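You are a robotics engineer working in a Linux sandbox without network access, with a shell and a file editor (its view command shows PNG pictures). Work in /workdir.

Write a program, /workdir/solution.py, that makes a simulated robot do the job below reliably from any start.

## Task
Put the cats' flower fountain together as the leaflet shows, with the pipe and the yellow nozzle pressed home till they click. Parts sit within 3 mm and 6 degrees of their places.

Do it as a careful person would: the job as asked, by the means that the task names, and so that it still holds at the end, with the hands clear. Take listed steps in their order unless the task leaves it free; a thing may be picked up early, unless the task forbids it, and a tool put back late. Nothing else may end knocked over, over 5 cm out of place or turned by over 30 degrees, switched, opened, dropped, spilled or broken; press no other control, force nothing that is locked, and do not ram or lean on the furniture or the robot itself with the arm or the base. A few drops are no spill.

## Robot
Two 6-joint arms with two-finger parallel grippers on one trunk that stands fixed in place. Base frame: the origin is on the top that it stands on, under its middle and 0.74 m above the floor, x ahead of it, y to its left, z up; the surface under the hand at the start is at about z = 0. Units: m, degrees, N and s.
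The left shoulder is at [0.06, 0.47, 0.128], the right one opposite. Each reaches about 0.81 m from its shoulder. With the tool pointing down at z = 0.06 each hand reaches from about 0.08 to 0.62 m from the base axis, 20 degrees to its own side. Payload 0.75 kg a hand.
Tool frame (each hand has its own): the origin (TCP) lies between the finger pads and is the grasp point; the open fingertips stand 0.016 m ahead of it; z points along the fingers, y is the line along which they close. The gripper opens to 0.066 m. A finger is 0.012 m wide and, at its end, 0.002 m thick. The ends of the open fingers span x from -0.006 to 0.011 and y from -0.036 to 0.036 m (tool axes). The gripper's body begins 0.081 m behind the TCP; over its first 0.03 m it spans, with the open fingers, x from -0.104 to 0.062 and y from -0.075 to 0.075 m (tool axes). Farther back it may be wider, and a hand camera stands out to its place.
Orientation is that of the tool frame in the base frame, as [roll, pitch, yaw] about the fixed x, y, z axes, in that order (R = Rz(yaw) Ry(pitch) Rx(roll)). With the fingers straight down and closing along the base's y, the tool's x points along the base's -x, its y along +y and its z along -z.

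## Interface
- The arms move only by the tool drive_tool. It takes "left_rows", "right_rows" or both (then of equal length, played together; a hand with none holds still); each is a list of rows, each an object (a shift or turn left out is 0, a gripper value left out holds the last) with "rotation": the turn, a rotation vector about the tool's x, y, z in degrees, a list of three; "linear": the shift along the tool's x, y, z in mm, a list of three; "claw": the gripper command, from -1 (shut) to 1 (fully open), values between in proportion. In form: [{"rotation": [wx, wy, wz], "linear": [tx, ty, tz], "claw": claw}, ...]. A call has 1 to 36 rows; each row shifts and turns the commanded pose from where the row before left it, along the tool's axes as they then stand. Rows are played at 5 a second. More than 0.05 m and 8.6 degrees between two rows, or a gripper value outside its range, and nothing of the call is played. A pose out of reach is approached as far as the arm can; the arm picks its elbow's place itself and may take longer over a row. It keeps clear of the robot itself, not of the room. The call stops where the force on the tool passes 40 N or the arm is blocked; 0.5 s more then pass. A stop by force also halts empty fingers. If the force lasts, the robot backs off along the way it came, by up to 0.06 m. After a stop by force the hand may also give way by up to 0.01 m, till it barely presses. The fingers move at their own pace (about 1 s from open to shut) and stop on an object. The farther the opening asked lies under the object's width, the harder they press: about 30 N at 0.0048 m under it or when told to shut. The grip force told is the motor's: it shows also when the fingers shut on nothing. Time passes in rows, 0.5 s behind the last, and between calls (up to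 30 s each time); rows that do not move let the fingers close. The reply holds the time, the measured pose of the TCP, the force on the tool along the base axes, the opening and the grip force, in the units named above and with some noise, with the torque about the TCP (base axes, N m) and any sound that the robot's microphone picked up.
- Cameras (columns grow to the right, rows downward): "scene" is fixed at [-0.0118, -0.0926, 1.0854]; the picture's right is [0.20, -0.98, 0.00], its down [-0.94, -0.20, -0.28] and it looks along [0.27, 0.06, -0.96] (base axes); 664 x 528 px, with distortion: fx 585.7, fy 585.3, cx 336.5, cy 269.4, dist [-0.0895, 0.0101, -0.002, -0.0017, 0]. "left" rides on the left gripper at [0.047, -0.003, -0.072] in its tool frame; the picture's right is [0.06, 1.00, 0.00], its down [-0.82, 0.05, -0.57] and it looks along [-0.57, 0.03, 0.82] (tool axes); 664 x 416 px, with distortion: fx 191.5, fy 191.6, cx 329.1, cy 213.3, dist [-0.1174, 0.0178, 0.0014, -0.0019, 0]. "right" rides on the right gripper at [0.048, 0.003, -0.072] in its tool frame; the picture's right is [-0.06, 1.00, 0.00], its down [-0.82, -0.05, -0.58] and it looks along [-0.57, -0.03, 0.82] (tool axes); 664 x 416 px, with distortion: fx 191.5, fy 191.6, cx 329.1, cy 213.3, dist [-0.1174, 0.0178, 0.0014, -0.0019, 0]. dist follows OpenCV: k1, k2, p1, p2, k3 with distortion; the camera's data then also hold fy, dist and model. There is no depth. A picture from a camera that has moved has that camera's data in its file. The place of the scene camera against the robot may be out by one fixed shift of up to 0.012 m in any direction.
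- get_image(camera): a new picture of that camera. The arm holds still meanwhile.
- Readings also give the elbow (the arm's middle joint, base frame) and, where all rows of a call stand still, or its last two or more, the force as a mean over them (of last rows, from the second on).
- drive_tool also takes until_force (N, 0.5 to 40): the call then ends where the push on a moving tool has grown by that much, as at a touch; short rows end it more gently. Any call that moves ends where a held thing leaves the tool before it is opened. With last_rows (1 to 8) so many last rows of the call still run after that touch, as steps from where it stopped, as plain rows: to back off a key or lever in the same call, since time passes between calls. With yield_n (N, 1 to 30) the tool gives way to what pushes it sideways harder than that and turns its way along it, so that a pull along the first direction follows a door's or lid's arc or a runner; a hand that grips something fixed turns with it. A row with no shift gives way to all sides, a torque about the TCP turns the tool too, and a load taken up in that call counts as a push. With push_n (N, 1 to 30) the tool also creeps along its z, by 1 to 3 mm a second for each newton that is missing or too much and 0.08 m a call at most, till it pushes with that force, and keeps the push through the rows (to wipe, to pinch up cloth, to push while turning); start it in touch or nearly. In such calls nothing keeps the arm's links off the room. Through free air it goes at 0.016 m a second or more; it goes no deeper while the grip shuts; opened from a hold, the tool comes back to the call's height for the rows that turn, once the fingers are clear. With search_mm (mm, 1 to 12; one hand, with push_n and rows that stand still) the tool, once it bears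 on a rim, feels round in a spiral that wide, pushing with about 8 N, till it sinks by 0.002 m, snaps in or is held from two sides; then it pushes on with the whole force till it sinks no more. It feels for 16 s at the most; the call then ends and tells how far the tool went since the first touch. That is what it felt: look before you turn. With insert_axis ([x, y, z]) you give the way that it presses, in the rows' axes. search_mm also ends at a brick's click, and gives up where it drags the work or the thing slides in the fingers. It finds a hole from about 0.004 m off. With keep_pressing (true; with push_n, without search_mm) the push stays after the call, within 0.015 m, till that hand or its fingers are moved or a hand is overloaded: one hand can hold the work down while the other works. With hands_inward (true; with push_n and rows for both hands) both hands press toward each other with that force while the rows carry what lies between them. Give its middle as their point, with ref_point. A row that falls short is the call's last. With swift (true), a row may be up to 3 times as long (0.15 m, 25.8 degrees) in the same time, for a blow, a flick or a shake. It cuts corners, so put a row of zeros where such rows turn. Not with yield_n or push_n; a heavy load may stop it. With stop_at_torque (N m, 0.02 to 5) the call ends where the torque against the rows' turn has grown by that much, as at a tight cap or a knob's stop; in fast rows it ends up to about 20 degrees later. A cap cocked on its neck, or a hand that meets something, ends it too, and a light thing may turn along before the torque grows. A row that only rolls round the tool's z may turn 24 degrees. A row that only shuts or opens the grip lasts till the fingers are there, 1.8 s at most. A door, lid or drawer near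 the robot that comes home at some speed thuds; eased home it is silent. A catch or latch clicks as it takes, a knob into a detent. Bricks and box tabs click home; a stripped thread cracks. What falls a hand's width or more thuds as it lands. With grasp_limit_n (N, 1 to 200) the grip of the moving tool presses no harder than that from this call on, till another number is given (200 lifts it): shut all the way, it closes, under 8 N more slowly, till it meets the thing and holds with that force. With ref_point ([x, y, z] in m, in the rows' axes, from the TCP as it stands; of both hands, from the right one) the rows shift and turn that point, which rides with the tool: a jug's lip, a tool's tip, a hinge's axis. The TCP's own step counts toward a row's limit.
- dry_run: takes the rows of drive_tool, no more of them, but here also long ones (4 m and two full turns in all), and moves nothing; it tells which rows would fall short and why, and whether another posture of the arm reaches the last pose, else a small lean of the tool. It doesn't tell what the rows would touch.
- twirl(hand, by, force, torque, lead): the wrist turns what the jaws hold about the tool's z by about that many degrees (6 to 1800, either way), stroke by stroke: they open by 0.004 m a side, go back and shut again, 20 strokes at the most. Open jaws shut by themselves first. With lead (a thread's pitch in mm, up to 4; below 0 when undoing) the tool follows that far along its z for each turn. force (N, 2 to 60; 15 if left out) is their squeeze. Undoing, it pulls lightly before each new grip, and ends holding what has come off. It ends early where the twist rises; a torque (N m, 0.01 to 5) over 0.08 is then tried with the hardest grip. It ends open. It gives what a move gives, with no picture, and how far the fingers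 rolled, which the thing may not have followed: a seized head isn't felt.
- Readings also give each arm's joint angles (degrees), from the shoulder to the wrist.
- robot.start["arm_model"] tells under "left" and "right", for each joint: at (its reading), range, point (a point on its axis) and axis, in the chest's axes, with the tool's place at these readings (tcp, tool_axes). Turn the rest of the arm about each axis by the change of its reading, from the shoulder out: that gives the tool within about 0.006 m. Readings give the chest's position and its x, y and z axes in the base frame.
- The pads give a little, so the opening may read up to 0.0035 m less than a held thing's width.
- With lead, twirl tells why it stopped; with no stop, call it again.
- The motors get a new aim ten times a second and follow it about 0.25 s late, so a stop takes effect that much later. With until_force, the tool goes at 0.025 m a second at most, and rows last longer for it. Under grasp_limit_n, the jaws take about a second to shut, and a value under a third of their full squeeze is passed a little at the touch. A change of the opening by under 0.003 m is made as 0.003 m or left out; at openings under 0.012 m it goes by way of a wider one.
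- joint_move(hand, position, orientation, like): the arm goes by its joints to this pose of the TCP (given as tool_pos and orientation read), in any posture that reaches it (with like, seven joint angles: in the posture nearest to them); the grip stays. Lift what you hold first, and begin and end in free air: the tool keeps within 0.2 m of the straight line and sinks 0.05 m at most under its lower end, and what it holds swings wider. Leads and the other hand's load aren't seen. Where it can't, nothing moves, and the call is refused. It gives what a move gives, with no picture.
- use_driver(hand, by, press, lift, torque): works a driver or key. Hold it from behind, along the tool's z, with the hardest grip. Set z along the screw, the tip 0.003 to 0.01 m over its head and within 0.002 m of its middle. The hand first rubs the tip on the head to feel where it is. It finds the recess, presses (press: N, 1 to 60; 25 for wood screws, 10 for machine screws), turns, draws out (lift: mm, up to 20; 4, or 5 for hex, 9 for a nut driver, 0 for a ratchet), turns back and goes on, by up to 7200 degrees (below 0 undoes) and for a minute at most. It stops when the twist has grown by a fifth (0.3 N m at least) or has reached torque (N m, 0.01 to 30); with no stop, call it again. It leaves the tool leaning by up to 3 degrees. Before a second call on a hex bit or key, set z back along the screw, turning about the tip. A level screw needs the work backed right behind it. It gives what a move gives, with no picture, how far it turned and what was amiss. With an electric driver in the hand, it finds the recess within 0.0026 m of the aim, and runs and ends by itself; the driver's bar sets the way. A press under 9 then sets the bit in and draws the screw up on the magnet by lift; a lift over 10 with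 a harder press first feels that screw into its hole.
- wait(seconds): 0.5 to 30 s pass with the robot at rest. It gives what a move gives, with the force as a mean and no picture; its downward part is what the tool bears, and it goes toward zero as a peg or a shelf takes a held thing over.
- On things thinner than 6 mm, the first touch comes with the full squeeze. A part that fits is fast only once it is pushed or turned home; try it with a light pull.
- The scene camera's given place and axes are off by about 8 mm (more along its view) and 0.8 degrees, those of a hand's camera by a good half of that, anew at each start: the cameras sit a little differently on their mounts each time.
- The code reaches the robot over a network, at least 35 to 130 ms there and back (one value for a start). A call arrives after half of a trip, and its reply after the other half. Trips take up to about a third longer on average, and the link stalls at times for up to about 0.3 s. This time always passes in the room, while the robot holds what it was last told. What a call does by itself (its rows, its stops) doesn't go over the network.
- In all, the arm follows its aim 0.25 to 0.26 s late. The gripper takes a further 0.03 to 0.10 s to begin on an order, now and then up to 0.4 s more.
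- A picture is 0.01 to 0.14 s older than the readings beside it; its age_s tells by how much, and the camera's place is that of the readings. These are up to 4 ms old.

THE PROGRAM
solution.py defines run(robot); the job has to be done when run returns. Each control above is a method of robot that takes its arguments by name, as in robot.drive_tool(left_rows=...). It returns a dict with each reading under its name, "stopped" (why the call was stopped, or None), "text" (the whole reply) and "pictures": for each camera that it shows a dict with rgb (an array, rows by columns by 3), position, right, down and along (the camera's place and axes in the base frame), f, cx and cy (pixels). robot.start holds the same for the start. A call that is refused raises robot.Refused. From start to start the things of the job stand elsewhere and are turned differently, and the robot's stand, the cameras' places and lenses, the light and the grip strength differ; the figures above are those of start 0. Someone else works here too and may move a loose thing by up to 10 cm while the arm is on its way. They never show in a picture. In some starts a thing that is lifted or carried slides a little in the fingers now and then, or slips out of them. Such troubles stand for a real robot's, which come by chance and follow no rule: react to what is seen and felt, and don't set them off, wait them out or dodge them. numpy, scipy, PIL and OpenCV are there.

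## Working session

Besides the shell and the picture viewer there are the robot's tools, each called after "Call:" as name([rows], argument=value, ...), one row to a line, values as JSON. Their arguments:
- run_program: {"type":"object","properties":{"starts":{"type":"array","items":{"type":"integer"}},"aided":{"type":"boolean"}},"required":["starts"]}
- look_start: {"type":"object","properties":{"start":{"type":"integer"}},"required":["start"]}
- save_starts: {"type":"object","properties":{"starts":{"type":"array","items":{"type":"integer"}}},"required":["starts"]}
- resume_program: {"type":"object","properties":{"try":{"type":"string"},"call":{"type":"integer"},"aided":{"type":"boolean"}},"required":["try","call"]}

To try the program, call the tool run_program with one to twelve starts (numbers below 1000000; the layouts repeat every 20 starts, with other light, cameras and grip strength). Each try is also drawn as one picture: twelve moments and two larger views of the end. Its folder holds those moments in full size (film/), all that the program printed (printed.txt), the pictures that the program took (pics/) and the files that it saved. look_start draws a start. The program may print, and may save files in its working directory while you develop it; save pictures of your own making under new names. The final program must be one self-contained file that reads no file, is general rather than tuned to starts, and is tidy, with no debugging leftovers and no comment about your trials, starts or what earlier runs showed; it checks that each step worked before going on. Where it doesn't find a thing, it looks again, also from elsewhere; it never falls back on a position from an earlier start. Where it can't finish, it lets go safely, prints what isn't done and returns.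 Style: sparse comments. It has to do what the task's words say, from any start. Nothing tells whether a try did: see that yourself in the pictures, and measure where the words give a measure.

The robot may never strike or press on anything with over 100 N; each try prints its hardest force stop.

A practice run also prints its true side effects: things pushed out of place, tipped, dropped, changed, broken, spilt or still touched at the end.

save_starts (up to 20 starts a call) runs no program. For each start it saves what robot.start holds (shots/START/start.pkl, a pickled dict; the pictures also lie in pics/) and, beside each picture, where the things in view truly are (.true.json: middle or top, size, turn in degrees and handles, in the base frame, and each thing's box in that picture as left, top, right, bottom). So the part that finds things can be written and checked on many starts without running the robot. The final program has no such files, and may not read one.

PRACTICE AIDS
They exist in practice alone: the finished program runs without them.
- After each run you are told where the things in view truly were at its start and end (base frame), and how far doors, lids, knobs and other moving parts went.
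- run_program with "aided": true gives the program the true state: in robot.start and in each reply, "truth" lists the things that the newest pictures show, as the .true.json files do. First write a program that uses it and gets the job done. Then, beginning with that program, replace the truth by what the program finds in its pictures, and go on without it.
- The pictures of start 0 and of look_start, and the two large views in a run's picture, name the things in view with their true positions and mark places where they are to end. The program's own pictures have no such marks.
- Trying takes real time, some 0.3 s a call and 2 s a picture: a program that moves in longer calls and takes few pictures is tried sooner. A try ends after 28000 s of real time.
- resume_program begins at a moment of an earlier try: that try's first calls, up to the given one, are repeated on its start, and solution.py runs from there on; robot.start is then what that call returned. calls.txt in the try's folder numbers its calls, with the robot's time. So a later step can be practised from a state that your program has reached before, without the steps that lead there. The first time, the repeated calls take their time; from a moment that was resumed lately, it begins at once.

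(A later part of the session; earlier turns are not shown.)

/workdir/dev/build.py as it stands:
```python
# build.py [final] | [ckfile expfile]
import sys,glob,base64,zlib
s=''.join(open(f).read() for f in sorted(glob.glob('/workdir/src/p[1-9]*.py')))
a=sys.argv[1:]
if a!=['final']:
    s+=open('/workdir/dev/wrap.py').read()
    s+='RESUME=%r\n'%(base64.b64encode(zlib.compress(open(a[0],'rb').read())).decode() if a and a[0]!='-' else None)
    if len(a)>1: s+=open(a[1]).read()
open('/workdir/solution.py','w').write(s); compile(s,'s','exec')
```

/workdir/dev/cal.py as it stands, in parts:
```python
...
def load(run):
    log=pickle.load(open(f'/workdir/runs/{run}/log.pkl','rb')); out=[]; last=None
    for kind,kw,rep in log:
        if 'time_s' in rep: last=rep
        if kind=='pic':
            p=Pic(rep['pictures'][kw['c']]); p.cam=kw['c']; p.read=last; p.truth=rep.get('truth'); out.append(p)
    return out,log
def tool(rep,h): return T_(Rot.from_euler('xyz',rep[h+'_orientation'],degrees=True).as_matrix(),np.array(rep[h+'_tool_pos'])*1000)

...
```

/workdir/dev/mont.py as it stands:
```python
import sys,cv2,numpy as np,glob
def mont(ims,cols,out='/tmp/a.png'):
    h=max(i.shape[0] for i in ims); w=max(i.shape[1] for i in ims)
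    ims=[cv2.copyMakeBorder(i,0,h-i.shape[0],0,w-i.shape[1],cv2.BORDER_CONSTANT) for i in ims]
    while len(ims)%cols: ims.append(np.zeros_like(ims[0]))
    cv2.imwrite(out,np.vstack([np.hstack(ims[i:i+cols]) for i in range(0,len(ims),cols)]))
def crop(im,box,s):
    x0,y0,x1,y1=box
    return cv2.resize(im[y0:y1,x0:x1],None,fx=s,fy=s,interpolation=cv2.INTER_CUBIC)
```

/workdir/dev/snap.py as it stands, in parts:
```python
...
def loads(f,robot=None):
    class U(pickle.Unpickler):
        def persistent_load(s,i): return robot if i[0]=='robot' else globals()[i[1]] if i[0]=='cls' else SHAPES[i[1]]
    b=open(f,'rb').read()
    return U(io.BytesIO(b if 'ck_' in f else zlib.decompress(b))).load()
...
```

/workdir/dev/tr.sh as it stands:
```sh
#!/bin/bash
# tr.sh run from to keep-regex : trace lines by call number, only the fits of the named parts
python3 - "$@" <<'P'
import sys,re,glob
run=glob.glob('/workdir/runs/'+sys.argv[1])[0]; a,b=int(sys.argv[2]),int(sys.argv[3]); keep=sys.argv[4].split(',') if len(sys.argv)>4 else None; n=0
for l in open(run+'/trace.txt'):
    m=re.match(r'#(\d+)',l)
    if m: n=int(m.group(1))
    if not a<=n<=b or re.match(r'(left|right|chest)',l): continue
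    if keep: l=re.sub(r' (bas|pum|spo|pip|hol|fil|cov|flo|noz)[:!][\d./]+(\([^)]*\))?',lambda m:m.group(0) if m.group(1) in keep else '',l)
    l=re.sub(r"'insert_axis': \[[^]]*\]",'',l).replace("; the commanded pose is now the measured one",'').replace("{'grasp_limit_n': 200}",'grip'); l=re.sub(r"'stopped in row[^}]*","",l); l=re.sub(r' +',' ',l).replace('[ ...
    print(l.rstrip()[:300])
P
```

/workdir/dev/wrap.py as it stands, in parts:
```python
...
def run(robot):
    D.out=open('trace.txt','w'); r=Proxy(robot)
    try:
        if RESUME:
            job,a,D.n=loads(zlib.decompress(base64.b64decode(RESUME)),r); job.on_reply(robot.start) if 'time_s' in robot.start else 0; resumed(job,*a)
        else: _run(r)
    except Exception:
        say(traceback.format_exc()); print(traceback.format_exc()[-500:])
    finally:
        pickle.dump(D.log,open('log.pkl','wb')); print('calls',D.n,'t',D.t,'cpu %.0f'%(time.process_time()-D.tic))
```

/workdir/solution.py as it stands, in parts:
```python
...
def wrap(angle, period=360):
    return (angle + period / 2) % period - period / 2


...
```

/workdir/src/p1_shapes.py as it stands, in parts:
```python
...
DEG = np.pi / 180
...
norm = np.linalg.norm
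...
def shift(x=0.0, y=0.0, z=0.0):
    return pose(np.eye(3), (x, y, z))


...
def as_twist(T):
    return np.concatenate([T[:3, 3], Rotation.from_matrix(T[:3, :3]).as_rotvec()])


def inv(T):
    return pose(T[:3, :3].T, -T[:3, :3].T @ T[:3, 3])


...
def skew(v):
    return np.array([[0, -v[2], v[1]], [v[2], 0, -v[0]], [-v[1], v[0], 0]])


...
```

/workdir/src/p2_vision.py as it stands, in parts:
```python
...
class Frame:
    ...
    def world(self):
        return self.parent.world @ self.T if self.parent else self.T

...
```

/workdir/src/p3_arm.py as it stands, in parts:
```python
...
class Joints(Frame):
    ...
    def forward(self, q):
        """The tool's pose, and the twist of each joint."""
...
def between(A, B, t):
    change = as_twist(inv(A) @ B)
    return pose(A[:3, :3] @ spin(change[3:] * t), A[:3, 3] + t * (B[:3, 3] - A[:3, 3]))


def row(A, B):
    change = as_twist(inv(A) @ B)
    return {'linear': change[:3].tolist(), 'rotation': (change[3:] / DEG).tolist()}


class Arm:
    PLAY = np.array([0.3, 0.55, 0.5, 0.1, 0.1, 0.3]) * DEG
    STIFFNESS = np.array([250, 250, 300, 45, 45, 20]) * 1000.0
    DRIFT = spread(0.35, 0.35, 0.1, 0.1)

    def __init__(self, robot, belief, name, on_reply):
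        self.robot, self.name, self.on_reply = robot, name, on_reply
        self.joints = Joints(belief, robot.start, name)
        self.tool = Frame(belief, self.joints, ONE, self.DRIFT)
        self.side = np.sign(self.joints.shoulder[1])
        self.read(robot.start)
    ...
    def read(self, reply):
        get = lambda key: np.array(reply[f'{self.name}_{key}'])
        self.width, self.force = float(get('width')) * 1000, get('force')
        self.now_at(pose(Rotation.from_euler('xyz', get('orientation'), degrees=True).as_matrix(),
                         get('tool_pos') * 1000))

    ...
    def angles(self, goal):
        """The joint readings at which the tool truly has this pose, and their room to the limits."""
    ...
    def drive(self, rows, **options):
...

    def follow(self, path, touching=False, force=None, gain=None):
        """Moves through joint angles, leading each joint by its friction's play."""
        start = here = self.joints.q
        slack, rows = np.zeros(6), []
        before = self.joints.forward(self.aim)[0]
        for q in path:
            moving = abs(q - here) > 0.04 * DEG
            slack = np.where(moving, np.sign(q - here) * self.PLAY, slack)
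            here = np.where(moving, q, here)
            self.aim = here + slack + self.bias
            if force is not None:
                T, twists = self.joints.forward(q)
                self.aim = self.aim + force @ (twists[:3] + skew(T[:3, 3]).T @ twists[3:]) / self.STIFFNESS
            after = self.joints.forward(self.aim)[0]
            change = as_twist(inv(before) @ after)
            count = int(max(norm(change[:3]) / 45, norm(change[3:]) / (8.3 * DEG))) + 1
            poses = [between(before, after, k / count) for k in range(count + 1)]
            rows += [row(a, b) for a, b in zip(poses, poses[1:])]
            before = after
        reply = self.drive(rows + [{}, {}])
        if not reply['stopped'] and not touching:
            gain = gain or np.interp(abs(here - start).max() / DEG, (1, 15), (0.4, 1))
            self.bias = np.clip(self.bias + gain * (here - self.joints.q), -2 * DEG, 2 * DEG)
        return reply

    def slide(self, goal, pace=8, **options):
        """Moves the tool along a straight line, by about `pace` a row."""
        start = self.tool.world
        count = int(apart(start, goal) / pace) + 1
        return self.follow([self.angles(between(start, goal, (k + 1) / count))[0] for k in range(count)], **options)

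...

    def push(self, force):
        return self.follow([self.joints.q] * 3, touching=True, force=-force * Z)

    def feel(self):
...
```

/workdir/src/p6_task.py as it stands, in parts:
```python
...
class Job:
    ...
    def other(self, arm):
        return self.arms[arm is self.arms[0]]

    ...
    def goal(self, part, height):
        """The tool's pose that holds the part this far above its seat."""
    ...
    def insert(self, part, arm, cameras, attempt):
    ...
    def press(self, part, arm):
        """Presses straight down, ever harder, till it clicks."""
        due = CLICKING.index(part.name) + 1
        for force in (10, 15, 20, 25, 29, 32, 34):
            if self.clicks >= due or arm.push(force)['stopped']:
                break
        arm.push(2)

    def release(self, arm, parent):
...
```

```bash
cd /workdir/dev && export OMP_NUM_THREADS=1 && cat lib.py | head -30; cat > pj.py <<'P'
# pj.py run a b arm: joint angles and motor torques
from snap import *
run='/workdir/runs/'+sys.argv[1]; L=pickle.load(open(run+'/log.pkl','rb')); a,b=int(sys.argv[2]),int(sys.argv[3]); h=sys.argv[4]
job=loads(sorted(glob.glob(run+'/ck_*'))[0])[0]; arm=job.arms[h=='right']; q0=None
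np.set_printoptions(precision=2,suppress=True,linewidth=200,floatmode='fixed',sign=' ')
for n in range(a,b+1):
    k,kw,r=L[n-1]
    if k!='drive_tool': continue
    arm.read(r); q=arm.joints.q; T,tw=arm.joints.forward(q); Jv=tw[:3]+skew(T[:3,3]).T@tw[3:]
    tau=(arm.force@Jv/1000+np.array(r[h+'_wrist_torque'])@tw[3:])
    q0=q if q0 is None else q0
    print(n,'dq',(q-q0)/DEG,'tau',-tau,'F',arm.force.round(0),'M',np.array(r[h+'_wrist_torque']))
print('Jz',Jv[2],'\nJr',Jv[:2].T@((T[:2,3]-arm.joints.shoulder[:2])/norm(T[:2,3]-arm.joints.shoulder[:2])),q/DEG)
P
python3 pj.py 013_start114 451 460 left; python3 pj.py 013_start116 156 166 left;  python3 pj.py 013_start115 170 177 right
```

```text
import glob,pickle,json,sys,time
for f in sorted(glob.glob('/workdir/src/p[1-9]*.py')): exec(compile(open(f).read(),f,'exec'))
from mont import *
np.set_printoptions(precision=2,suppress=True,linewidth=220,floatmode='fixed',sign=' ')
NAMES={'fountain basin':'basin','fountain pump':'pump','intake sponge':'sponge','filter holder':'holder','carbon filter':'filter','fountain cover':'cover','fountain flower':'flower','riser pipe':'pipe','yellow nozzle':'nozzle','flower fountain tray':'tray'}
def truth_list(things): return [(NAMES[t['name']],shift(t['centre'][0]*1000,t['centre'][1]*1000,t['foot_top_z'][0]*1000)@turn(Z,t['yaw'])) for t in things if t['name'] in NAMES]
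def truth_of(i):
    tr={}
    for c in ('scene','left','right'):
        for t in json.load(open(f'/workdir/shots/{i}/pics/000_{c}.true.json'))['things']: tr[t['name'],tuple(t['centre'])]=t
    return truth_list(tr.values())
def miss(part,tl):
    c=[T for n,T in tl if n==part.name]
    if not c: return None
    W=part.world; T=min(c,key=lambda T:norm(T[:3,3]-W[:3,3]))
    return np.r_[W[:3,3]-T[:3,3],wrap(yaw_of(W)-yaw_of(T),part.shape.period) if part.shape.period else 0]
def overlay(pic,fits,scale=2,box=None):
    im=cv2.resize(pic.rgb[...,::-1].clip(0,255).astype(np.uint8),None,fx=scale,fy=scale,interpolation=cv2.INTER_CUBIC)
    for f in fits:
        if f is None or not f.count: continue
        for u,m in zip(pic.project(carry(f.pose,f.edges[:,:3])),f.met): cv2.circle(im,tuple((((u+.5)*scale-.5)*16).astype(int)),14,(255,0,255) if m>.3 else (0,0,255),-1,cv2.LINE_AA,4)
    return im if box is None else im[box[1]*scale:box[3]*scale,box[0]*scale:box[2]*scale]
451 dq [ 0.00  0.00  0.00  0.00  0.00  0.00] tau [-0.40  2.20  1.91 -0.10  0.71 -0.02] F [ 1.00 -3.00  4.00] M [ 0.16  0.03  0.05]
452 dq [-0.03  0.28 -0.25  0.01  0.07 -0.21] tau [-0.35 -0.92 -3.05 -0.18 -2.26 -0.14] F [-7.00 10.00 -0.00] M [ 0.06  0.17  0.09]
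453 dq [-0.02  0.54 -0.10  0.08 -0.33 -0.35] tau [ 0.06  2.00  0.71 -0.01 -0.21 -0.04] F [-1.00  2.00  4.00] M [ 0.16  0.08  0.05]
454 dq [ 0.02  0.48  0.20 -0.13 -1.00 -0.35] tau [-0.50  4.42  3.67 -0.21  1.27 -0.05] F [ 2.00 -5.00  7.00] M [ 0.29  0.18  0.05]
455 dq [ 0.06  0.50  0.06 -0.30 -0.48 -0.47] tau [ 0.06  3.32  0.35 -0.06 -0.72 -0.01] F [-5.00  8.00  5.00] M [-0.30 -0.11 -0.02]
456 dq [ 0.09  0.66 -0.40 -0.41  0.31 -0.37] tau [ 0.14  6.18  3.75 -0.01  1.14  0.04] F [-0.00  1.00  9.00] M [-0.38 -0.26 -0.02]
457 dq [ 0.13  0.66 -0.53 -0.55  1.13 -0.25] tau [ 0.40  9.19  6.13  0.00  2.01  0.05] F [ 1.00 -1.00 14.00] M [-0.38 -0.24 -0.04]
458 dq [ 0.25  0.65 -0.63 -1.06  2.10  0.26] tau [  0.51  11.87   8.12   0.02   2.70   0.07] F [ 2.00 -2.00 18.00] M [-0.43 -0.25 -0.07]
459 dq [ 0.24  0.66 -0.53 -1.56  3.86  0.52] tau [  0.27  12.62   8.30   0.09   2.53   0.16] F [ 2.00 -1.00 19.00] M [-0.41 -0.34 -0.13]
460 dq [ 0.07  1.02 -0.42 -1.75  5.59  0.42] tau [ 0.28 13.88 10.02 -0.16  3.46  0.06] F [ 4.00 -5.00 21.00] M [-0.57 -0.14 -0.14]
Jz [   0.00 -617.87 -372.99    4.32  -78.81    0.00] 
Jr [  -0.00  -59.39 -242.67    2.05 -183.48    0.01] [56.78 41.97 59.42  1.53 55.39 -6.18]
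156 dq [ 0.00  0.00  0.00  0.00  0.00  0.00] tau [-0.01  1.12  0.52  0.06 -0.08  0.12] F [-0.00  1.00  2.00] M [ 0.12  0.05 -0.13]
157 dq [-0.11  0.04  0.06  0.36 -0.17 -0.68] tau [-0.41  3.04  0.44 -0.21 -0.81 -0.03] F [-4.00  5.00  6.00] M [ 0.02  0.10  0.00]
158 dq [-0.06 -0.11  0.43  0.20 -0.80 -0.48] tau [-0.10  4.76  2.26  0.01 -0.17  0.12] F [-1.00  2.00  9.00] M [ 0.32  0.15 -0.13]
159 dq [-0.03 -0.10  0.31  0.09 -0.40 -0.47] tau [-0.23  4.49  1.99 -0.11 -0.01  0.04] F [-2.00  3.00  8.00] M [-0.13 -0.04 -0.05]
160 dq [ 0.07 -0.07  0.28 -0.20 -0.29 -0.49] tau [ 0.04  7.57  5.44 -0.02  1.61  0.10] F [ 1.00 -2.00 12.00] M [-0.20 -0.13 -0.09]
161 dq [ 0.05 -0.03  0.23 -0.16  0.02 -0.60] tau [-0.32 10.44  7.89 -0.30  2.46 -0.02] F [ 2.00 -5.00 17.00] M [-0.22 -0.05  0.00]
162 dq [ 0.13  0.02  0.16 -0.48  0.94 -0.60] tau [-0.09 11.71  6.89 -0.09  1.20  0.10] F [-1.00  2.00 20.00] M [-0.21 -0.13 -0.09]
163 dq [ 0.15  0.05  0.21 -0.58  1.15 -0.62] tau [-0.27 14.12 10.52 -0.19  3.07  0.05] F [ 3.00 -6.00 24.00] M [-0.12 -0.10 -0.04]
164 dq [ 0.16  0.14  0.07 -0.74  1.79 -0.51] tau [ 0.05 15.38 11.50 -0.12  3.46  0.05] F [ 4.00 -7.00 26.00] M [-0.28 -0.17 -0.04]
165 dq [ 0.18  0.02  0.49 -0.94  2.19 -0.56] tau [ 0.28 15.91 11.63 -0.13  3.29  0.06] F [ 4.00 -6.00 27.00] M [-0.30 -0.03 -0.10]
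166 dq [ 0.15  0.07  0.19 -0.93  2.44 -0.59] tau [-0.03  0.26 -0.08 -0.10 -0.11 -0.03] F [-1.00  1.00  0.00] M [-0.12  0.04  0.00]
Jz [   0.00 -569.97 -354.75    5.10  -63.72   -0.01] 
Jr [   0.00  -45.10 -262.49    2.82 -189.23   -0.02] [60.67 33.49 70.65  1.81 57.26 -2.56]
170 dq [ 0.00  0.00  0.00  0.00  0.00  0.00] tau [ 0.12  2.91  1.33 -0.26 -0.34 -0.04] F [-1.00 -2.00  7.00] M [-0.20  0.19  0.08]
171 dq [-0.08  0.00  0.20  0.64 -0.19 -0.70] tau [-0.12  4.65  2.69 -0.63 -0.24 -0.07] F [-1.00 -1.00 11.00] M [-0.23  0.23  0.07]
172 dq [-0.18  0.01  0.19  0.37  0.00 -0.59] tau [ 0.01  3.72  2.59 -0.60  0.25 -0.01] F [-0.00 -0.00  8.00] M [ 0.05 -0.05 -0.05]
173 dq [-0.21  0.04  0.19  0.46  0.21 -0.85] tau [ 0.02  6.05  4.50 -1.18  0.54 -0.13] F [  0.00   1.00  12.00] M [ 0.12  0.00 -0.16]
174 dq [-0.24  0.19 -0.11  0.16  0.73 -0.84] tau [-0.43  7.13  4.40 -1.29  0.08 -0.10] F [-2.00 -1.00 15.00] M [ 0.20 -0.04 -0.15]
175 dq [-0.25  0.32 -0.15 -0.87  0.94 -0.83] tau [-0.31  8.54  5.26 -1.29  0.10  0.04] F [-2.00 -2.00 18.00] M [ 0.13 -0.08 -0.01]
176 dq [-0.26  0.55 -0.11 -1.33  1.00 -1.04] tau [-0.50  9.86  6.69 -1.85  0.44 -0.20] F [-2.00  1.00 21.00] M [ 0.12  0.01 -0.24]
177 dq [-0.27  0.54 -0.20 -1.43  1.03 -0.85] tau [ 0.33  0.70  0.35  0.08  0.02  0.02] F [ 0.00 -1.00  2.00] M [-0.14 -0.01  0.02]
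Jz [   0.00 -472.96 -330.66   73.85  -27.22    0.01] 
Jr [   0.00  -48.63 -314.99   62.56 -151.84    0.01] [ 39.67  16.50 104.96  40.73  41.65 -82.15]
```

```bash
cd /workdir && python3 - <<'P'
def sub(f,a,b):
    s=open(f).read(); assert s.count(a)==1,(f,a,s.count(a)); open(f,'w').write(s.replace(a,b))
s=open('src/p3_arm.py').read()
a=s.index("    def follow(self"); b=s.index("    def slide(self")
s=s[:a]+'''    def steer(self, aims):
        """Gives the motors these joint angles as their aims, one after the other."""
        rows, before = [], self.joints.forward(self.aim)[0]
        for self.aim in aims:
            after = self.joints.forward(self.aim)[0]
            change = as_twist(inv(before) @ after)
            count = int(max(norm(change[:3]) / 45, norm(change[3:]) / (8.3 * DEG))) + 1
            poses = [between(before, after, k / count) for k in range(count + 1)]
            rows += [row(a, b) for a, b in zip(poses, poses[1:])]
            before = after
        return self.drive(rows + [{}, {}])

    def follow(self, path, touching=False, gain=None):
        """Moves through joint angles, leading each joint by its friction's play."""
        start = here = self.joints.q
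        slack, aims = np.zeros(6), []
        for q in path:
            moving = abs(q - here) > 0.04 * DEG
            slack = np.where(moving, np.sign(q - here) * self.PLAY, slack)
            here = np.where(moving, q, here)
            aims.append(here + slack + self.bias)
        reply = self.steer(aims)
        if not reply['stopped'] and not touching:
            gain = gain or np.interp(abs(here - start).max() / DEG, (1, 15), (0.4, 1))
            self.bias = np.clip(self.bias + gain * (here - self.joints.q), -2 * DEG, 2 * DEG)
        return reply

'''+s[b:]
open('src/p3_arm.py','w').write(s)
sub('src/p3_arm.py','''    def push(self, force):
        return self.follow([self.joints.q] * 3, touching=True, force=-force * Z)
''','''    def press(self, start, enough, most=32):
        """Presses down ever harder, and keeps the tool under its pose `start` against its urge to swerve."""
        lead, first = self.bias.copy(), self.tool.world[2, 3]
        for force in range(9, 50, 3):
            T, twists = self.joints.forward(self.joints.q)
            sag = (twists[:3] + skew(T[:3, 3]).T @ twists[3:])[2] / self.STIFFNESS
            q = self.angles(shift(z=self.tool.world[2, 3] - start[2, 3]) @ start)[0]
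            lead += (q - self.joints.q) * (0.2, 0, 0, 0.6, 0.6, 0.3)
            reply = self.steer([q + lead - force * sag] * 2)
            if enough() or reply['stopped'] or self.force[2] > most or first - self.tool.world[2, 3] > 12:
                break
        self.steer([(self.aim + self.joints.q + self.bias) / 2, self.joints.q + self.bias - 2 * sag])
''')
sub('src/p3_arm.py',"np.array([250, 250, 300, 45, 45, 20]) * 1000.0","np.array([250, 250, 300, 75, 75, 30]) * 1000.0")
sub('src/p6_task.py','''        for force in (10, 15, 20, 25, 29, 32, 34):
            if self.clicks >= due or arm.push(force)['stopped']:
                break
        arm.push(2)
''','''        arm.press(self.goal(part, 0), lambda: self.clicks >= due)
''')
P
cat > dev/x_press.py <<'P'
def resumed(job,part,arm,cameras,attempt):
    job.insert(part,arm,cameras,attempt)
    job.release(arm,job.basin)
P
ls runs/013_start11[3467]/ck_*insert* | tr '\n' ' '; python3 dev/build.py runs/013_start117/ck_180_insert.pkl dev/x_press.py
```

```text
runs/013_start113/ck_136_insert.pkl runs/013_start113/ck_175_insert.pkl runs/013_start113/ck_231_insert.pkl runs/013_start113/ck_287_insert.pkl runs/013_start113/ck_321_insert.pkl runs/013_start113/ck_359_insert.pkl runs/013_start113/ck_412_insert.pkl runs/013_start113/ck_459_insert.pkl runs/013_start113/ck_509_insert.pkl runs/013_start113/ck_518_insert.pkl runs/013_start113/ck_530_insert.pkl runs/013_start113/ck_540_insert.pkl runs/013_start113/ck_550_insert.pkl runs/013_start113/ck_562_insert.pkl runs/013_start113/ck_573_insert.pkl runs/013_start113/ck_75_insert.pkl runs/013_start114/ck_108_insert.pkl runs/013_start114/ck_119_insert.pkl runs/013_start114/ck_130_insert.pkl runs/013_start114/ck_140_insert.pkl runs/013_start114/ck_150_insert.pkl runs/013_start114/ck_162_insert.pkl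 runs/013_start114/ck_173_insert.pkl runs/013_start114/ck_213_insert.pkl runs/013_start114/ck_220_insert.pkl runs/013_start114/ck_231_insert.pkl runs/013_start114/ck_242_insert.pkl runs/013_start114/ck_252_insert.pkl runs/013_start114/ck_262_insert.pkl runs/013_start114/ck_274_insert.pkl runs/013_start114/ck_284_insert.pkl runs/013_start114/ck_296_insert.pkl runs/013_start114/ck_308_insert.pkl runs/013_start114/ck_347_insert.pkl runs/013_start114/ck_407_insert.pkl runs/013_start114/ck_447_insert.pkl runs/013_start114/ck_74_insert.pkl runs/013_start114/ck_88_insert.pkl runs/013_start114/ck_98_insert.pkl runs/013_start116/ck_112_insert.pkl runs/013_start116/ck_152_insert.pkl runs/013_start116/ck_203_insert.pkl runs/013_start116/ck_256_insert.pkl runs/013_start116/ck_293_insert.pkl runs/013_start116/ck_332_insert.pkl runs/013_start116/ck_386_insert.pkl runs/013_start116/ck_432_insert.pkl runs/013_start116/ck_50_insert.pkl runs/013_start117/ck_138_insert.pkl runs/013_start117/ck_178_insert.pkl runs/013_start117/ck_78_insert.pkl Traceback (most recent call last):
  File "/workdir/dev/build.py", line 7, in <module>
    s+='RESUME=%r\n'%(base64.b64encode(zlib.compress(open(a[0],'rb').read())).decode() if a and a[0]!='-' else None)
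                                                     ~~~~^^^^^^^^^^^
FileNotFoundError: [Errno 2] No such file or directory: 'runs/013_start117/ck_180_insert.pkl'
```

```bash
cd /workdir && cat > dev/build.py <<'P'
# build.py [final] | - [expfile] | run_start:call[,run_start:call...] expfile
import sys,glob,base64,zlib,pickle
s=''.join(open(f).read() for f in sorted(glob.glob('/workdir/src/p[1-9]*.py')))
a=sys.argv[1:]
if a!=['final']:
    s+=open('/workdir/dev/wrap.py').read(); R={}
    for spec in a[0].split(',') if a and a[0]!='-' else []:
        run,n=spec.split(':'); run='/workdir/runs/'+run.replace('_','_start'); f=sorted(glob.glob(f'{run}/ck_{n}_*.pkl'))[0]
        t=[l[2]['time_s'] for l in pickle.load(open(run+'/log.pkl','rb'))[:int(n)] if 'time_s' in l[2]][-1]
        R[t]=base64.b64encode(zlib.compress(open(f,'rb').read())).decode(); print(f,t)
    s+='RESUME=%r\n'%R
    if len(a)>1: s+=open(a[1]).read()
open('/workdir/solution.py','w').write(s); compile(s,'s','exec')
P
sed -i 's/base64.b64decode(RESUME))/base64.b64decode(RESUME[min(RESUME,key=lambda t:abs(t-robot.start.get("time_s",0)))]))/' dev/wrap.py
python3 dev/build.py 013_117:178,013_113:175,013_116:152,013_114:447 dev/x_press.py
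```

```text
/workdir/runs/013_start117/ck_178_insert.pkl 364.5
/workdir/runs/013_start113/ck_175_insert.pkl 342.0
/workdir/runs/013_start116/ck_152_insert.pkl 300.4
/workdir/runs/013_start114/ck_447_insert.pkl 907.9
```

Call:
resume_program(try="013_start117", call=178, aided=true)

```text
start 117: the program ran to its end; ended at 396 s after 22 calls; force stops 0; side effects: none; picture: runs/014_start117/film.png
truly, at the start (base frame, m): fountain basin middle [0.403, -0.041, 0.043], turned 172.0 degrees; fountain pump middle [0.27, 0.307, 0.026], turned -90.0 degrees; intake sponge middle [0.27, 0.24, 0.02], turned -90.0 degrees; filter holder middle [0.392, -0.326, 0.019], turned -87.0 degrees; carbon filter middle [0.255, -0.266, 0.017], turned 3.0 degrees; carbon filter middle [0.263, -0.401, 0.017], turned 3.0 degrees; fountain cover middle [0.403, 0.243, 0.019], turned -90.0 degrees; fountain flower middle [0.275, 0.113, 0.014], turned -90.0 degrees; riser pipe middle [0.27, 0.18, 0.054], turned -90.0 degrees; yellow nozzle middle [0.375, 0.103, 0.014], turned -90.0 degrees; flower fountain tray middle [0.355, 0.215, 0.013], turned -90.0 degrees; flower fountain leaflet middle [0.625, -0.09, 0.133], turned -90.0 degrees; flower fountain tray middle [0.347, -0.328, 0.008], turned -87.0 degrees; green shorts middle [0.365, 0.512, 0.036], its own corners (two of the hem, then the upper outer ends) [[0.404, 0.56, 0.005], [0.294, 0.54, 0.005], [0.277, 0.563, 0.03], [0.407, 0.603, 0.009]], the middle of its top edge [0.279, 0.52, 0.049], 19% lying open; clothes basket middle [0.355, 0.51, 0.043], turned -90.0 degrees
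truly, at the end (base frame, m): fountain basin middle [0.403, -0.041, 0.043], turned 172.0 degrees; fountain pump middle [0.395, -0.04, 0.027], turned 172.0 degrees; intake sponge middle [0.358, -0.034, 0.021], turned -8.0 degrees; filter holder middle [0.392, -0.326, 0.019], turned -87.0 degrees; carbon filter middle [0.255, -0.266, 0.017], turned 3.0 degrees; carbon filter middle [0.263, -0.401, 0.017], turned 3.0 degrees; fountain cover middle [0.403, 0.243, 0.019], turned -90.0 degrees; fountain flower middle [0.275, 0.113, 0.014], turned -90.0 degrees; riser pipe middle [0.403, -0.041, 0.085], turned 37.0 degrees; flower fountain tray middle [0.347, -0.328, 0.008], turned -87.0 degrees; flower fountain leaflet middle [0.625, -0.09, 0.133], turned -90.0 degrees; flower fountain tray middle [0.355, 0.215, 0.013], turned -90.0 degrees
calls 200 t 396.1 cpu 3
```

Call:
resume_program(try="013_start113", call=175, aided=true)

```text
start 113: the program ran to its end; ended at 357 s after 11 calls; force stops 0; side effects: none; picture: runs/015_start113/film.png
truly, at the start (base frame, m): fountain basin middle [0.346, -0.062, 0.043], turned 172.0 degrees; fountain pump middle [0.265, 0.303, 0.026], turned -92.0 degrees; intake sponge middle [0.263, 0.237, 0.02], turned -92.0 degrees; filter holder middle [0.395, -0.39, 0.019], turned -94.0 degrees; carbon filter middle [0.267, -0.313, 0.017], turned -4.0 degrees; carbon filter middle [0.258, -0.448, 0.017], turned -4.0 degrees; fountain cover middle [0.396, 0.234, 0.019], turned -92.0 degrees; fountain flower middle [0.262, 0.109, 0.014], turned -92.0 degrees; riser pipe middle [0.26, 0.177, 0.054], turned -92.0 degrees; yellow nozzle middle [0.362, 0.095, 0.014], turned -92.0 degrees; flower fountain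 tray middle [0.346, 0.208, 0.013], turned -92.0 degrees; green shorts middle [0.365, 0.512, 0.036], its own corners (two of the hem, then the upper outer ends) [[0.404, 0.56, 0.005], [0.294, 0.54, 0.005], [0.277, 0.563, 0.03], [0.407, 0.603, 0.009]], the middle of its top edge [0.279, 0.52, 0.049], 19% lying open; clothes basket middle [0.355, 0.51, 0.043], turned -90.0 degrees; flower fountain leaflet middle [0.628, -0.084, 0.133], turned -90.0 degrees; flower fountain tray middle [0.35, -0.387, 0.008], turned -94.0 degrees
truly, at the end (base frame, m): fountain basin middle [0.346, -0.062, 0.043], turned 172.0 degrees; fountain pump middle [0.338, -0.061, 0.027], turned 172.0 degrees; intake sponge middle [0.3, -0.056, 0.021], turned 172.0 degrees; filter holder middle [0.395, -0.39, 0.019], turned -94.0 degrees; carbon filter middle [0.267, -0.313, 0.017], turned -4.0 degrees; carbon filter middle [0.258, -0.448, 0.017], turned -4.0 degrees; fountain cover middle [0.396, 0.234, 0.019], turned -92.0 degrees; fountain flower middle [0.262, 0.109, 0.014], turned -92.0 degrees; riser pipe middle [0.346, -0.062, 0.086], turned 25.0 degrees; yellow nozzle middle [0.362, 0.095, 0.014], turned -92.0 degrees; flower fountain leaflet middle [0.628, -0.084, 0.133], turned -90.0 degrees; flower fountain tray middle [0.35, -0.387, 0.008], turned -94.0 degrees; flower fountain tray middle [0.346, 0.208, 0.013], turned -92.0 degrees
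calls 186 t 356.9 cpu 3
```

```bash
cd /workdir/dev && export OMP_NUM_THREADS=1 && ./tr.sh 014_start117 0 999 pip | cut -c1-150; ./tr.sh 015_start113 0 999 pip | cut -c1-150;  ./tr.sh 013_start113 176 185 pip | cut -c1-150
```

```text
== insert pipe left [left,right] 0 call 178
#179 t366.0 l 5 [401.5 -40.6 96.3] F [1.2 -2.7 2.5] w10.9
#180 t367.8 l 6 [402.0 -40.3 93.8] F [-0.4 -1.6 3.1] w10.9
#181 t369.6 l 6 [402.6 -40.3 91.8] F [-5.6 10.1 1.3] w10.9
#182 t371.6 l 7 [401.7 -40.5 88.6] F [1.6 -1.1 3.4] w10.9
#183 t373.5 l 7 [402.9 -41.2 88.0] F [-3.3 6.5 0.0] w10.9
#184 t375.7 l 8 [402.5 -40.7 84.3] F [-2.3 2.5 3.9] w10.9
#185 t377.9 l 8 [402.7 -41.4 83.9] F [0.5 -1.3 5.9] w10.9
== press pipe left call 185
#186 t379.2 l 4 [400.9 -39.0 83.9] F [-3.0 4.3 4.5] w10.9
#187 t380.6 l 4 [401.1 -39.3 83.7] F [-0.9 0.1 9.3] w10.9
#188 t381.9 l 4 [401.5 -39.8 83.8] F [1.7 -2.3 14.4] w10.9
#189 t383.3 l 4 [401.8 -40.2 83.7] F [-4.9 7.2 15.0] w10.9
#190 t384.6 l 4 [402.1 -40.8 83.4] F [1.1 0.0 18.8] w10.9
#191 t386.0 l 4 [402.1 -40.8 83.3] F [-1.8 2.6 18.6] w10.9
#192 t387.4 l 4 [401.7 -40.4 82.4] F [-0.1 -0.3 22.3] w10.9 HEARD snap
#193 t388.8 l 4 [402.0 -40.5 82.6] F [0.4 1.6 0.8] w10.9
#194 LEFT pip!0.34/45/0.8(-6.1 -8.0 -0.1 y0.0 t0/1)
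#195 RIGHT pip:0.84/37/1.1(-5.3 -8.0 1.1 y0.0 t1/1)
== insert -> True
== release left basin call 195
#196 t391.3 l 3 grip [401.8 -40.6 82.7] F [0.2 0.1 1.0] w25.8
#197 t393.3 l 7 [402.5 -41.0 111.2] F [0.9 -0.5 -5.3] w25.8
#198 LEFT pip:0.76/88/0.7*0.63(-6.5 -6.4 -0.1 y0.0 t0/0)
#199 t396.1 l 6 [403.5 -42.5 170.6] F [2.7 -5.8 -1.4] w25.8
#200 LEFT pip:0.91/88/1.2(-5.9 -7.1 -0.1 y0.0 t0/0)
== insert pipe left [left,right] 0 call 175
#176 t343.6 l 5 [346.2 -59.5 94.0] F [3.4 -2.4 2.6] w10.9
#177 t345.0 l 4 [347.4 -59.4 93.1] F [-5.5 10.2 -0.4] w10.9
#178 t346.8 l 6 [347.8 -60.1 92.2] F [0.1 1.3 4.3] w10.9
#179 t349.0 l 8 [347.9 -60.6 92.2] F [3.3 -3.3 6.9] w10.9
#180 LEFT pip!0.57/45/0.9(-2.6 3.2 -2.6 y0.0 t1/1)
#181 RIGHT pip:0.56/38/0.8(-2.7 3.5 -2.5 y0.0 t2/1)
== insert -> False
== release left basin call 181
#182 t351.9 l 3 grip [345.9 -59.0 86.5] F [1.2 -1.2 2.8] w25.8
#183 t354.1 l 8 [345.8 -57.9 113.0] F [0.4 -0.7 -5.8] w25.8
#184 LEFT pip:0.66/94/1.0(-1.8 3.9 7.6 y0.0 t1/1)
#185 t356.9 l 6 [346.6 -58.3 174.6] F [1.4 -0.3 -5.1] w25.8
#186 LEFT pip:0.80/91/1.8*0.66(-1.5 6.2 1.4 y0.0 t1/0)
#176 t343.6 l 5 [346.2 -59.3 93.1] F [2.3 -3.5 3.3] w10.9
#177 t345.0 l 4 [346.3 -59.8 92.2] F [1.3 -1.5 3.0] w10.9
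#178 t346.6 l 5 [345.9 -60.3 91.0] F [1.0 -1.7 2.9] w10.9
#179 t348.6 l 7 [346.0 -61.0 90.2] F [0.5 -3.0 5.5] w10.9
#180 t351.1 l 9 [345.8 -60.6 84.8] F [1.7 -0.2 3.2] w10.9
#181 t353.1 l 7 [345.5 -61.0 82.0] F [2.1 -6.8 5.6] w10.9
#182 t354.9 l 6 [345.9 -60.7 82.2] F [-3.0 6.7 1.6] w10.9
== press pipe left call 182
#183 t356.5 l 5 [345.8 -60.5 82.0] F [4.2 -6.4 10.2] w10.9
#184 t358.1 l 5 [345.4 -60.1 82.2] F [-0.5 0.8 11.6] w10.9
#185 t359.8 l 5 [344.8 -59.5 82.1] F [1.8 -2.9 16.9] w10.9
```

```bash
cd /workdir/dev && export OMP_NUM_THREADS=1 && ./tr.sh 013_start114 0 82 pum,bas | grep -v '^== \(align\|insert ->\|search\|fetch\|plan p\)' | grep -v '^#[0-9]* t' | grep -v 'find [^bp]' | cut -c1-170; python3 rel.py 013_114 60 100 pump;  ./tr.sh 013_start108 34 46 pum,bas | cut -c1-190
```

```text
#5 SCENE
 find basin scene 0.87/329 ('[419.9 -76.1 -0.0]/-179', '(19.8 -4.0 -0.5 y0.3 t0/0)')
#7 LEFT
#10 RIGHT bas:0.88/34/4.0(14.0 -3.2 -0.5 y0.3 t0/0)
#12 SCENE bas:0.89/329/1.6(14.0 -3.4 -0.5 y0.2 t0/0)
== orient basin call 12
#13 SCENE bas:0.90/329/1.3(14.2 -3.5 -0.6 y0.2 t0/0)
 vote basin -51
#15 RIGHT bas:0.80/297/2.0(13.9 -4.4 -0.6 y0.2 t0/0)
 vote basin -18
#17 SCENE bas:0.91/329/1.1(14.0 -4.4 -0.6 y0.1 t0/0)
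 find pipe scene 0.64/104 ('[266.6 209.9 5.0]/-152', '(12.6 -1.1 -0.5 y0.0 t0/0)')
 find pump scene 0.75/151 ('[260.3 338.2 5.0]/-88', '(13.3 0.2 -0.5 y-0.8 t0/0)')
#19 RIGHT bas:0.60/224/3.0(12.4 -4.3 -0.6 y-0.2 t0/0)
#22 LEFT bas:0.78/255/2.6(11.6 -4.2 -0.5 y-0.0 t0/0) pum:0.87/147/0.9(11.8 -0.2 0.2 y-0.4 t0/0)
== orient pump call 22
#23 SCENE bas:0.89/329/1.3(11.6 -4.3 -0.6 y-0.0 t0/0) pum:0.79/151/0.4
 vote pump -33
#25 LEFT bas:0.65/61/1.4(11.8 -4.3 -0.6 y-0.0 t0/0) pum:0.96/154/1.4(12.2 -0.4 0.6 y-0.3 t0/0)
 vote pump -36
== advance pump call 25
== plan -> [left,g(24,90,0),[240.0 0.0 0.0]/-120]
#28 LEFT pum:0.85/140/0.6(12.4 -0.4 0.4 y-0.4 t0/0)
#30 LEFT pum:0.72/140/0.5(12.3 -0.3 0.2 y-0.3 t0/0)
#32 LEFT pum:0.67/140/1.0(12.4 -0.3 -0.0 y-0.5 t0/0)
#34 LEFT pum:0.69/128/0.9(12.3 -0.2 -0.1 y-0.5 t0/0)
#35 LEFT pum:0.67/128/0.8(12.2 -0.2 -0.2 y-0.6 t0/0)
#38 LEFT pum:0.68/103/1.9(12.1 -0.2 0.4 y-1.1 t1/0)
== plan -> [left,g(24,90,0),[240.0 0.0 0.0]/-150]
== set_down pump left [240.0 0.0 0.0]/-150 call 39
#41 LEFT bas:0.66/121/1.3(11.5 -4.3 -0.6 y-0.1 t0/0) pum:0.61/104/1.1(10.9 -1.7 0.0 y-0.8 t2/2)
== release left None call 43
#46 LEFT bas:0.66/122/3.4(11.3 -4.1 -0.5 y-0.1 t0/0) pum:0.67/139/1.5(10.9 -2.5 -2.4 y0.8 t1/0)
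#48 LEFT bas:0.65/152/1.5(11.4 -4.1 -0.5 y-0.1 t0/0) pum:0.73/140/0.9(10.8 -2.4 -2.2 y0.8 t1/0)
== advance -> False
== advance pump call 48
== plan -> [right,g(24,180,0),[403.4 -76.2 6.0]/-179]
#52 RIGHT bas:0.70/83/2.1(11.4 -3.7 -0.5 y-0.0 t0/0) pum:0.83/149/2.3(10.9 -2.7 -2.5 y0.6 t1/0)
#54 RIGHT bas:0.60/55/1.2(11.4 -3.7 -0.5 y-0.0 t0/0) pum:0.65/131/0.8(10.8 -2.7 -2.7 y0.5 t1/0)
#56 RIGHT pum:0.64/129/1.8(10.7 -2.7 -2.2 y0.5 t1/0)
#58 RIGHT bas!0.56/29/1.6(11.4 -3.6 -0.5 y-0.0 t0/0) pum:0.61/126/1.5(10.6 -2.7 -2.0 y0.4 t1/0)
#61 RIGHT bas!0.00/0/0.0(11.4 -3.6 -0.5 y-0.0 t0/0) pum:0.60/127/0.7(10.6 -2.7 -2.0 y0.4 t1/0)
#64 RIGHT pum:0.65/104/2.0(11.3 -2.6 -1.2 y-0.0 t2/1)
== plan -> [right,g(24,180,0),[403.4 -75.8 6.0]/-179]
== put pump right call 65
#67 RIGHT bas:0.83/199/2.8(11.2 -3.7 -0.5 y-0.1 t0/0) pum:0.71/97/0.8(12.3 -2.8 -1.1 y-0.2 t0/1)
#69 RIGHT bas:0.78/81/2.8(11.2 -3.6 -0.5 y-0.1 t0/0) pum:0.47/100/2.6(11.1 -3.4 -1.5 y0.5 t1/1)
#71 RIGHT bas:0.79/61/2.3(11.1 -3.7 -0.5 y-0.1 t0/0) pum:0.50/92/1.9(11.6 -3.4 -1.4 y-0.4 t0/0)
 miss [0.4 -1.9 -3.0]
 miss [1.1 -0.4 2.0]
 miss [0.7 0.0 0.3]
== insert pump right [right] 0 call 74
#81 RIGHT bas:0.80/56/2.0(11.0 -3.7 -0.5 y-0.1 t0/0) pum:0.62/93/4.4*0.57(13.9 -3.9 1.8 y-1.0 t16/0)
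69  pum(9.0 -0.2 z130-172 y0 t1);71  pum(9.0 -0.2 z31-73 y0 t1);73  pum(6.0 -1.1 z20-61 y0 t0);83  pum(8.0 -0.1 z6-47 y0 t0);85  pum(8.0 -0.1 z13-54 y0 t0);93  pum(7.0 -0.1 z6-57 y0 t16);95  pum(5.0 0.9 z7-58 y0 t16);
#34 LEFT bas:0.59/127/2.2(-2.8 -9.1 -0.5 y-1.0 t0/0) pum:0.72/131/2.3(2.5 -6.1 -1.0 y-1.0 t0/0)
#35 t72.0 l 3 [266.1 357.4 38.0] F [-10.8 2.4 28.4] w48.1
#36 LEFT bas:0.56/35/1.8(-2.7 -9.2 -0.5 y-1.0 t0/0) pum:0.70/119/1.8(2.6 -6.2 -0.8 y-1.0 t0/0)
#37 t74.0 l 4 [265.7 357.4 37.3] F [-8.0 2.3 30.9] w48.1
#38 t75.4 l 4 [265.3 357.5 37.1] F [-10.3 0.8 33.6] w48.1
#39 t76.5 l 4 [265.3 357.5 37.6] F [-2.6 0.1 4.1] w48.1 stopped in row 4 (left hand): the force on the tool passed its limit at 40 N (the readings are from after the stop)
#40 LEFT bas:0.71/34/1.9(-2.7 -9.1 -0.5 y-1.0 t0/0) pum:0.70/122/1.1(2.6 -6.2 -0.7 y-1.0 t0/0)
#41 t78.8 l 3 grip [265.2 357.4 37.8] F [-3.1 -0.2 3.7] w33.2
#42 t80.7 l 7 [261.1 361.4 54.9] F [-0.2 2.1 -6.8] w33.2
#43 LEFT bas!0.44/84/0.8(-2.7 -9.1 -0.5 y-1.0 t0/0) pum:0.68/104/1.7(2.2 -6.5 0.0 y-1.0 t2/2)
#44 t83.9 l 8 [263.3 366.6 149.0] F [-0.4 0.1 -5.9] w33.2
== plan pump [377.4 -38.4 6.0]/-2 call 44
== plan -> [left,g(24,0,30),[377.4 -38.4 6.0]/-2]
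== put pump left call 44
#45 t85.3 l 3 [264.0 367.0 154.8] F [-0.8 -1.0 -6.0] w33.2
#46 t90.1 l 21 [380.0 -36.7 160.9] F [-7.0 19.4 -4.7] w33.2
```

```bash
cd /workdir/dev && export OMP_NUM_THREADS=1 && ./tr.sh 013_start114 74 92 pum,bas | cut -c1-170; ./tr.sh 013_start108 27 35 pum | cut -c1-120; python3 - <<'P'
from mont import *
ims=[]
for run,n in (('013_start114',71),('013_start114',81),('013_start108',34),('013_start108',36)):
    im=cv2.imread('/workdir/runs/%s/o%04d.jpg'%(run,n))[60:560,150:850].copy(); cv2.putText(im,run[-3:]+' %d'%n,(5,20),0,.7,(255,255,255),2); ims.append(im)
mont(ims,2)
P
```

```text
#74 t146.9 r 8 [396.8 -70.6 49.3] F [1.4 3.0 2.7] w33.1
 miss [0.7 0.0 0.3]
== insert pump right [right] 0 call 74
#75 t148.5 r 5 [396.0 -70.2 46.2] F [5.7 5.9 1.0] w33.1
#76 t150.1 r 5 [396.3 -70.8 44.7] F [2.0 1.0 3.0] w33.1
#77 t152.0 r 6 [396.1 -70.7 40.7] F [0.6 1.5 3.3] w33.1
#78 t153.6 r 5 [395.9 -70.5 36.9] F [1.9 1.7 4.9] w33.1
#79 t155.0 r 4 [395.9 -70.4 36.8] F [4.8 6.3 9.2] w33.1
#80 t156.8 r 6 [395.9 -70.4 36.7] F [3.6 4.2 11.7] w33.1
#81 RIGHT bas:0.80/56/2.0(11.0 -3.7 -0.5 y-0.1 t0/0) pum:0.62/93/4.4*0.57(13.9 -3.9 1.8 y-1.0 t16/0)
== insert -> False
#82 t159.4 r 6 [395.8 -71.1 43.4] F [1.4 0.3 -5.9] w33.1
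#83 RIGHT bas:0.81/61/1.2(11.0 -3.7 -0.5 y-0.1 t0/0) pum:0.73/92/2.8(12.9 -4.0 3.7 y-0.6 t17/0)
== align pump right 11.5 call 83
#84 t162.7 r 10 [392.2 -67.9 48.4] F [2.4 2.5 9.2] w33.1
 miss [-3.7 3.2 5.2]
#85 t164.9 r 8 [393.5 -67.5 48.5] F [-1.9 1.0 11.4] w33.1
 miss [-2.4 3.6 5.3]
#86 t167.2 r 8 [393.5 -67.5 48.4] F [4.9 6.8 14.4] w33.1
 miss [-2.3 3.7 5.2]
#87 t169.4 r 8 [393.8 -67.7 48.3] F [4.7 7.6 15.2] w33.1
 miss [-2.0 3.6 5.1]
#88 t171.6 r 8 [393.9 -67.9 48.3] F [1.4 5.1 15.3] w33.1
 miss [-1.8 3.4 5.1]
== insert pump right [right] 1 call 88
#89 t173.7 r 7 [395.2 -67.8 48.4] F [-13.7 -10.2 7.2] w33.1
#90 t178.2 r 5 feel [399.3 -71.2 39.5] F [1.4 2.4 0.0] w33.1 stopped in row 5 (right hand): it sank and bears again, or is held from two sides
#91 RIGHT bas!0.57/19/2.2(11.0 -3.7 -0.5 y-0.1 t0/0) pum:0.63/101/3.4(14.1 -4.6 2.7 y-0.8 t2/16)
== insert -> False
#92 t180.6 r 5 [401.2 -72.3 40.8] F [-6.3 -5.0 -4.6] w33.1
#27 LEFT pum:0.88/140/0.7(2.4 -5.9 -1.1 y-0.6 t0/0)
 vote pump -36
== advance pump call 27
== fetch pump call 27
== plan pump [377.0 -38.2 6.0]/-2 call 27
== plan -> [left,g(24,0,30),[377.0 -38.2 6.0]/-2]
#28 t62.7 l 17 [262.4 362.8 146.7] F [6.1 -2.4 1.4] w65.9
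#29 t64.2 l 3 grip [261.5 363.3 147.0] F [0.3 -1.2 -0.1] w48.1
#30 LEFT pum:0.86/138/1.0(2.5 -5.9 -1.3 y-0.8 t0/0)
#31 t67.4 l 9 [263.0 360.3 72.6] F [0.8 1.1 4.6] w48.1
#32 LEFT pum:0.75/138/1.6(2.5 -6.0 -1.5 y-0.9 t0/0)
#33 t69.5 l 5 [262.2 361.1 42.1] F [1.7 -0.6 4.7] w48.1
#34 LEFT pum:0.72/131/2.3(2.5 -6.1 -1.0 y-1.0 t0/0)
#35 t72.0 l 3 [266.1 357.4 38.0] F [-10.8 2.4 28.4] w48.1
```

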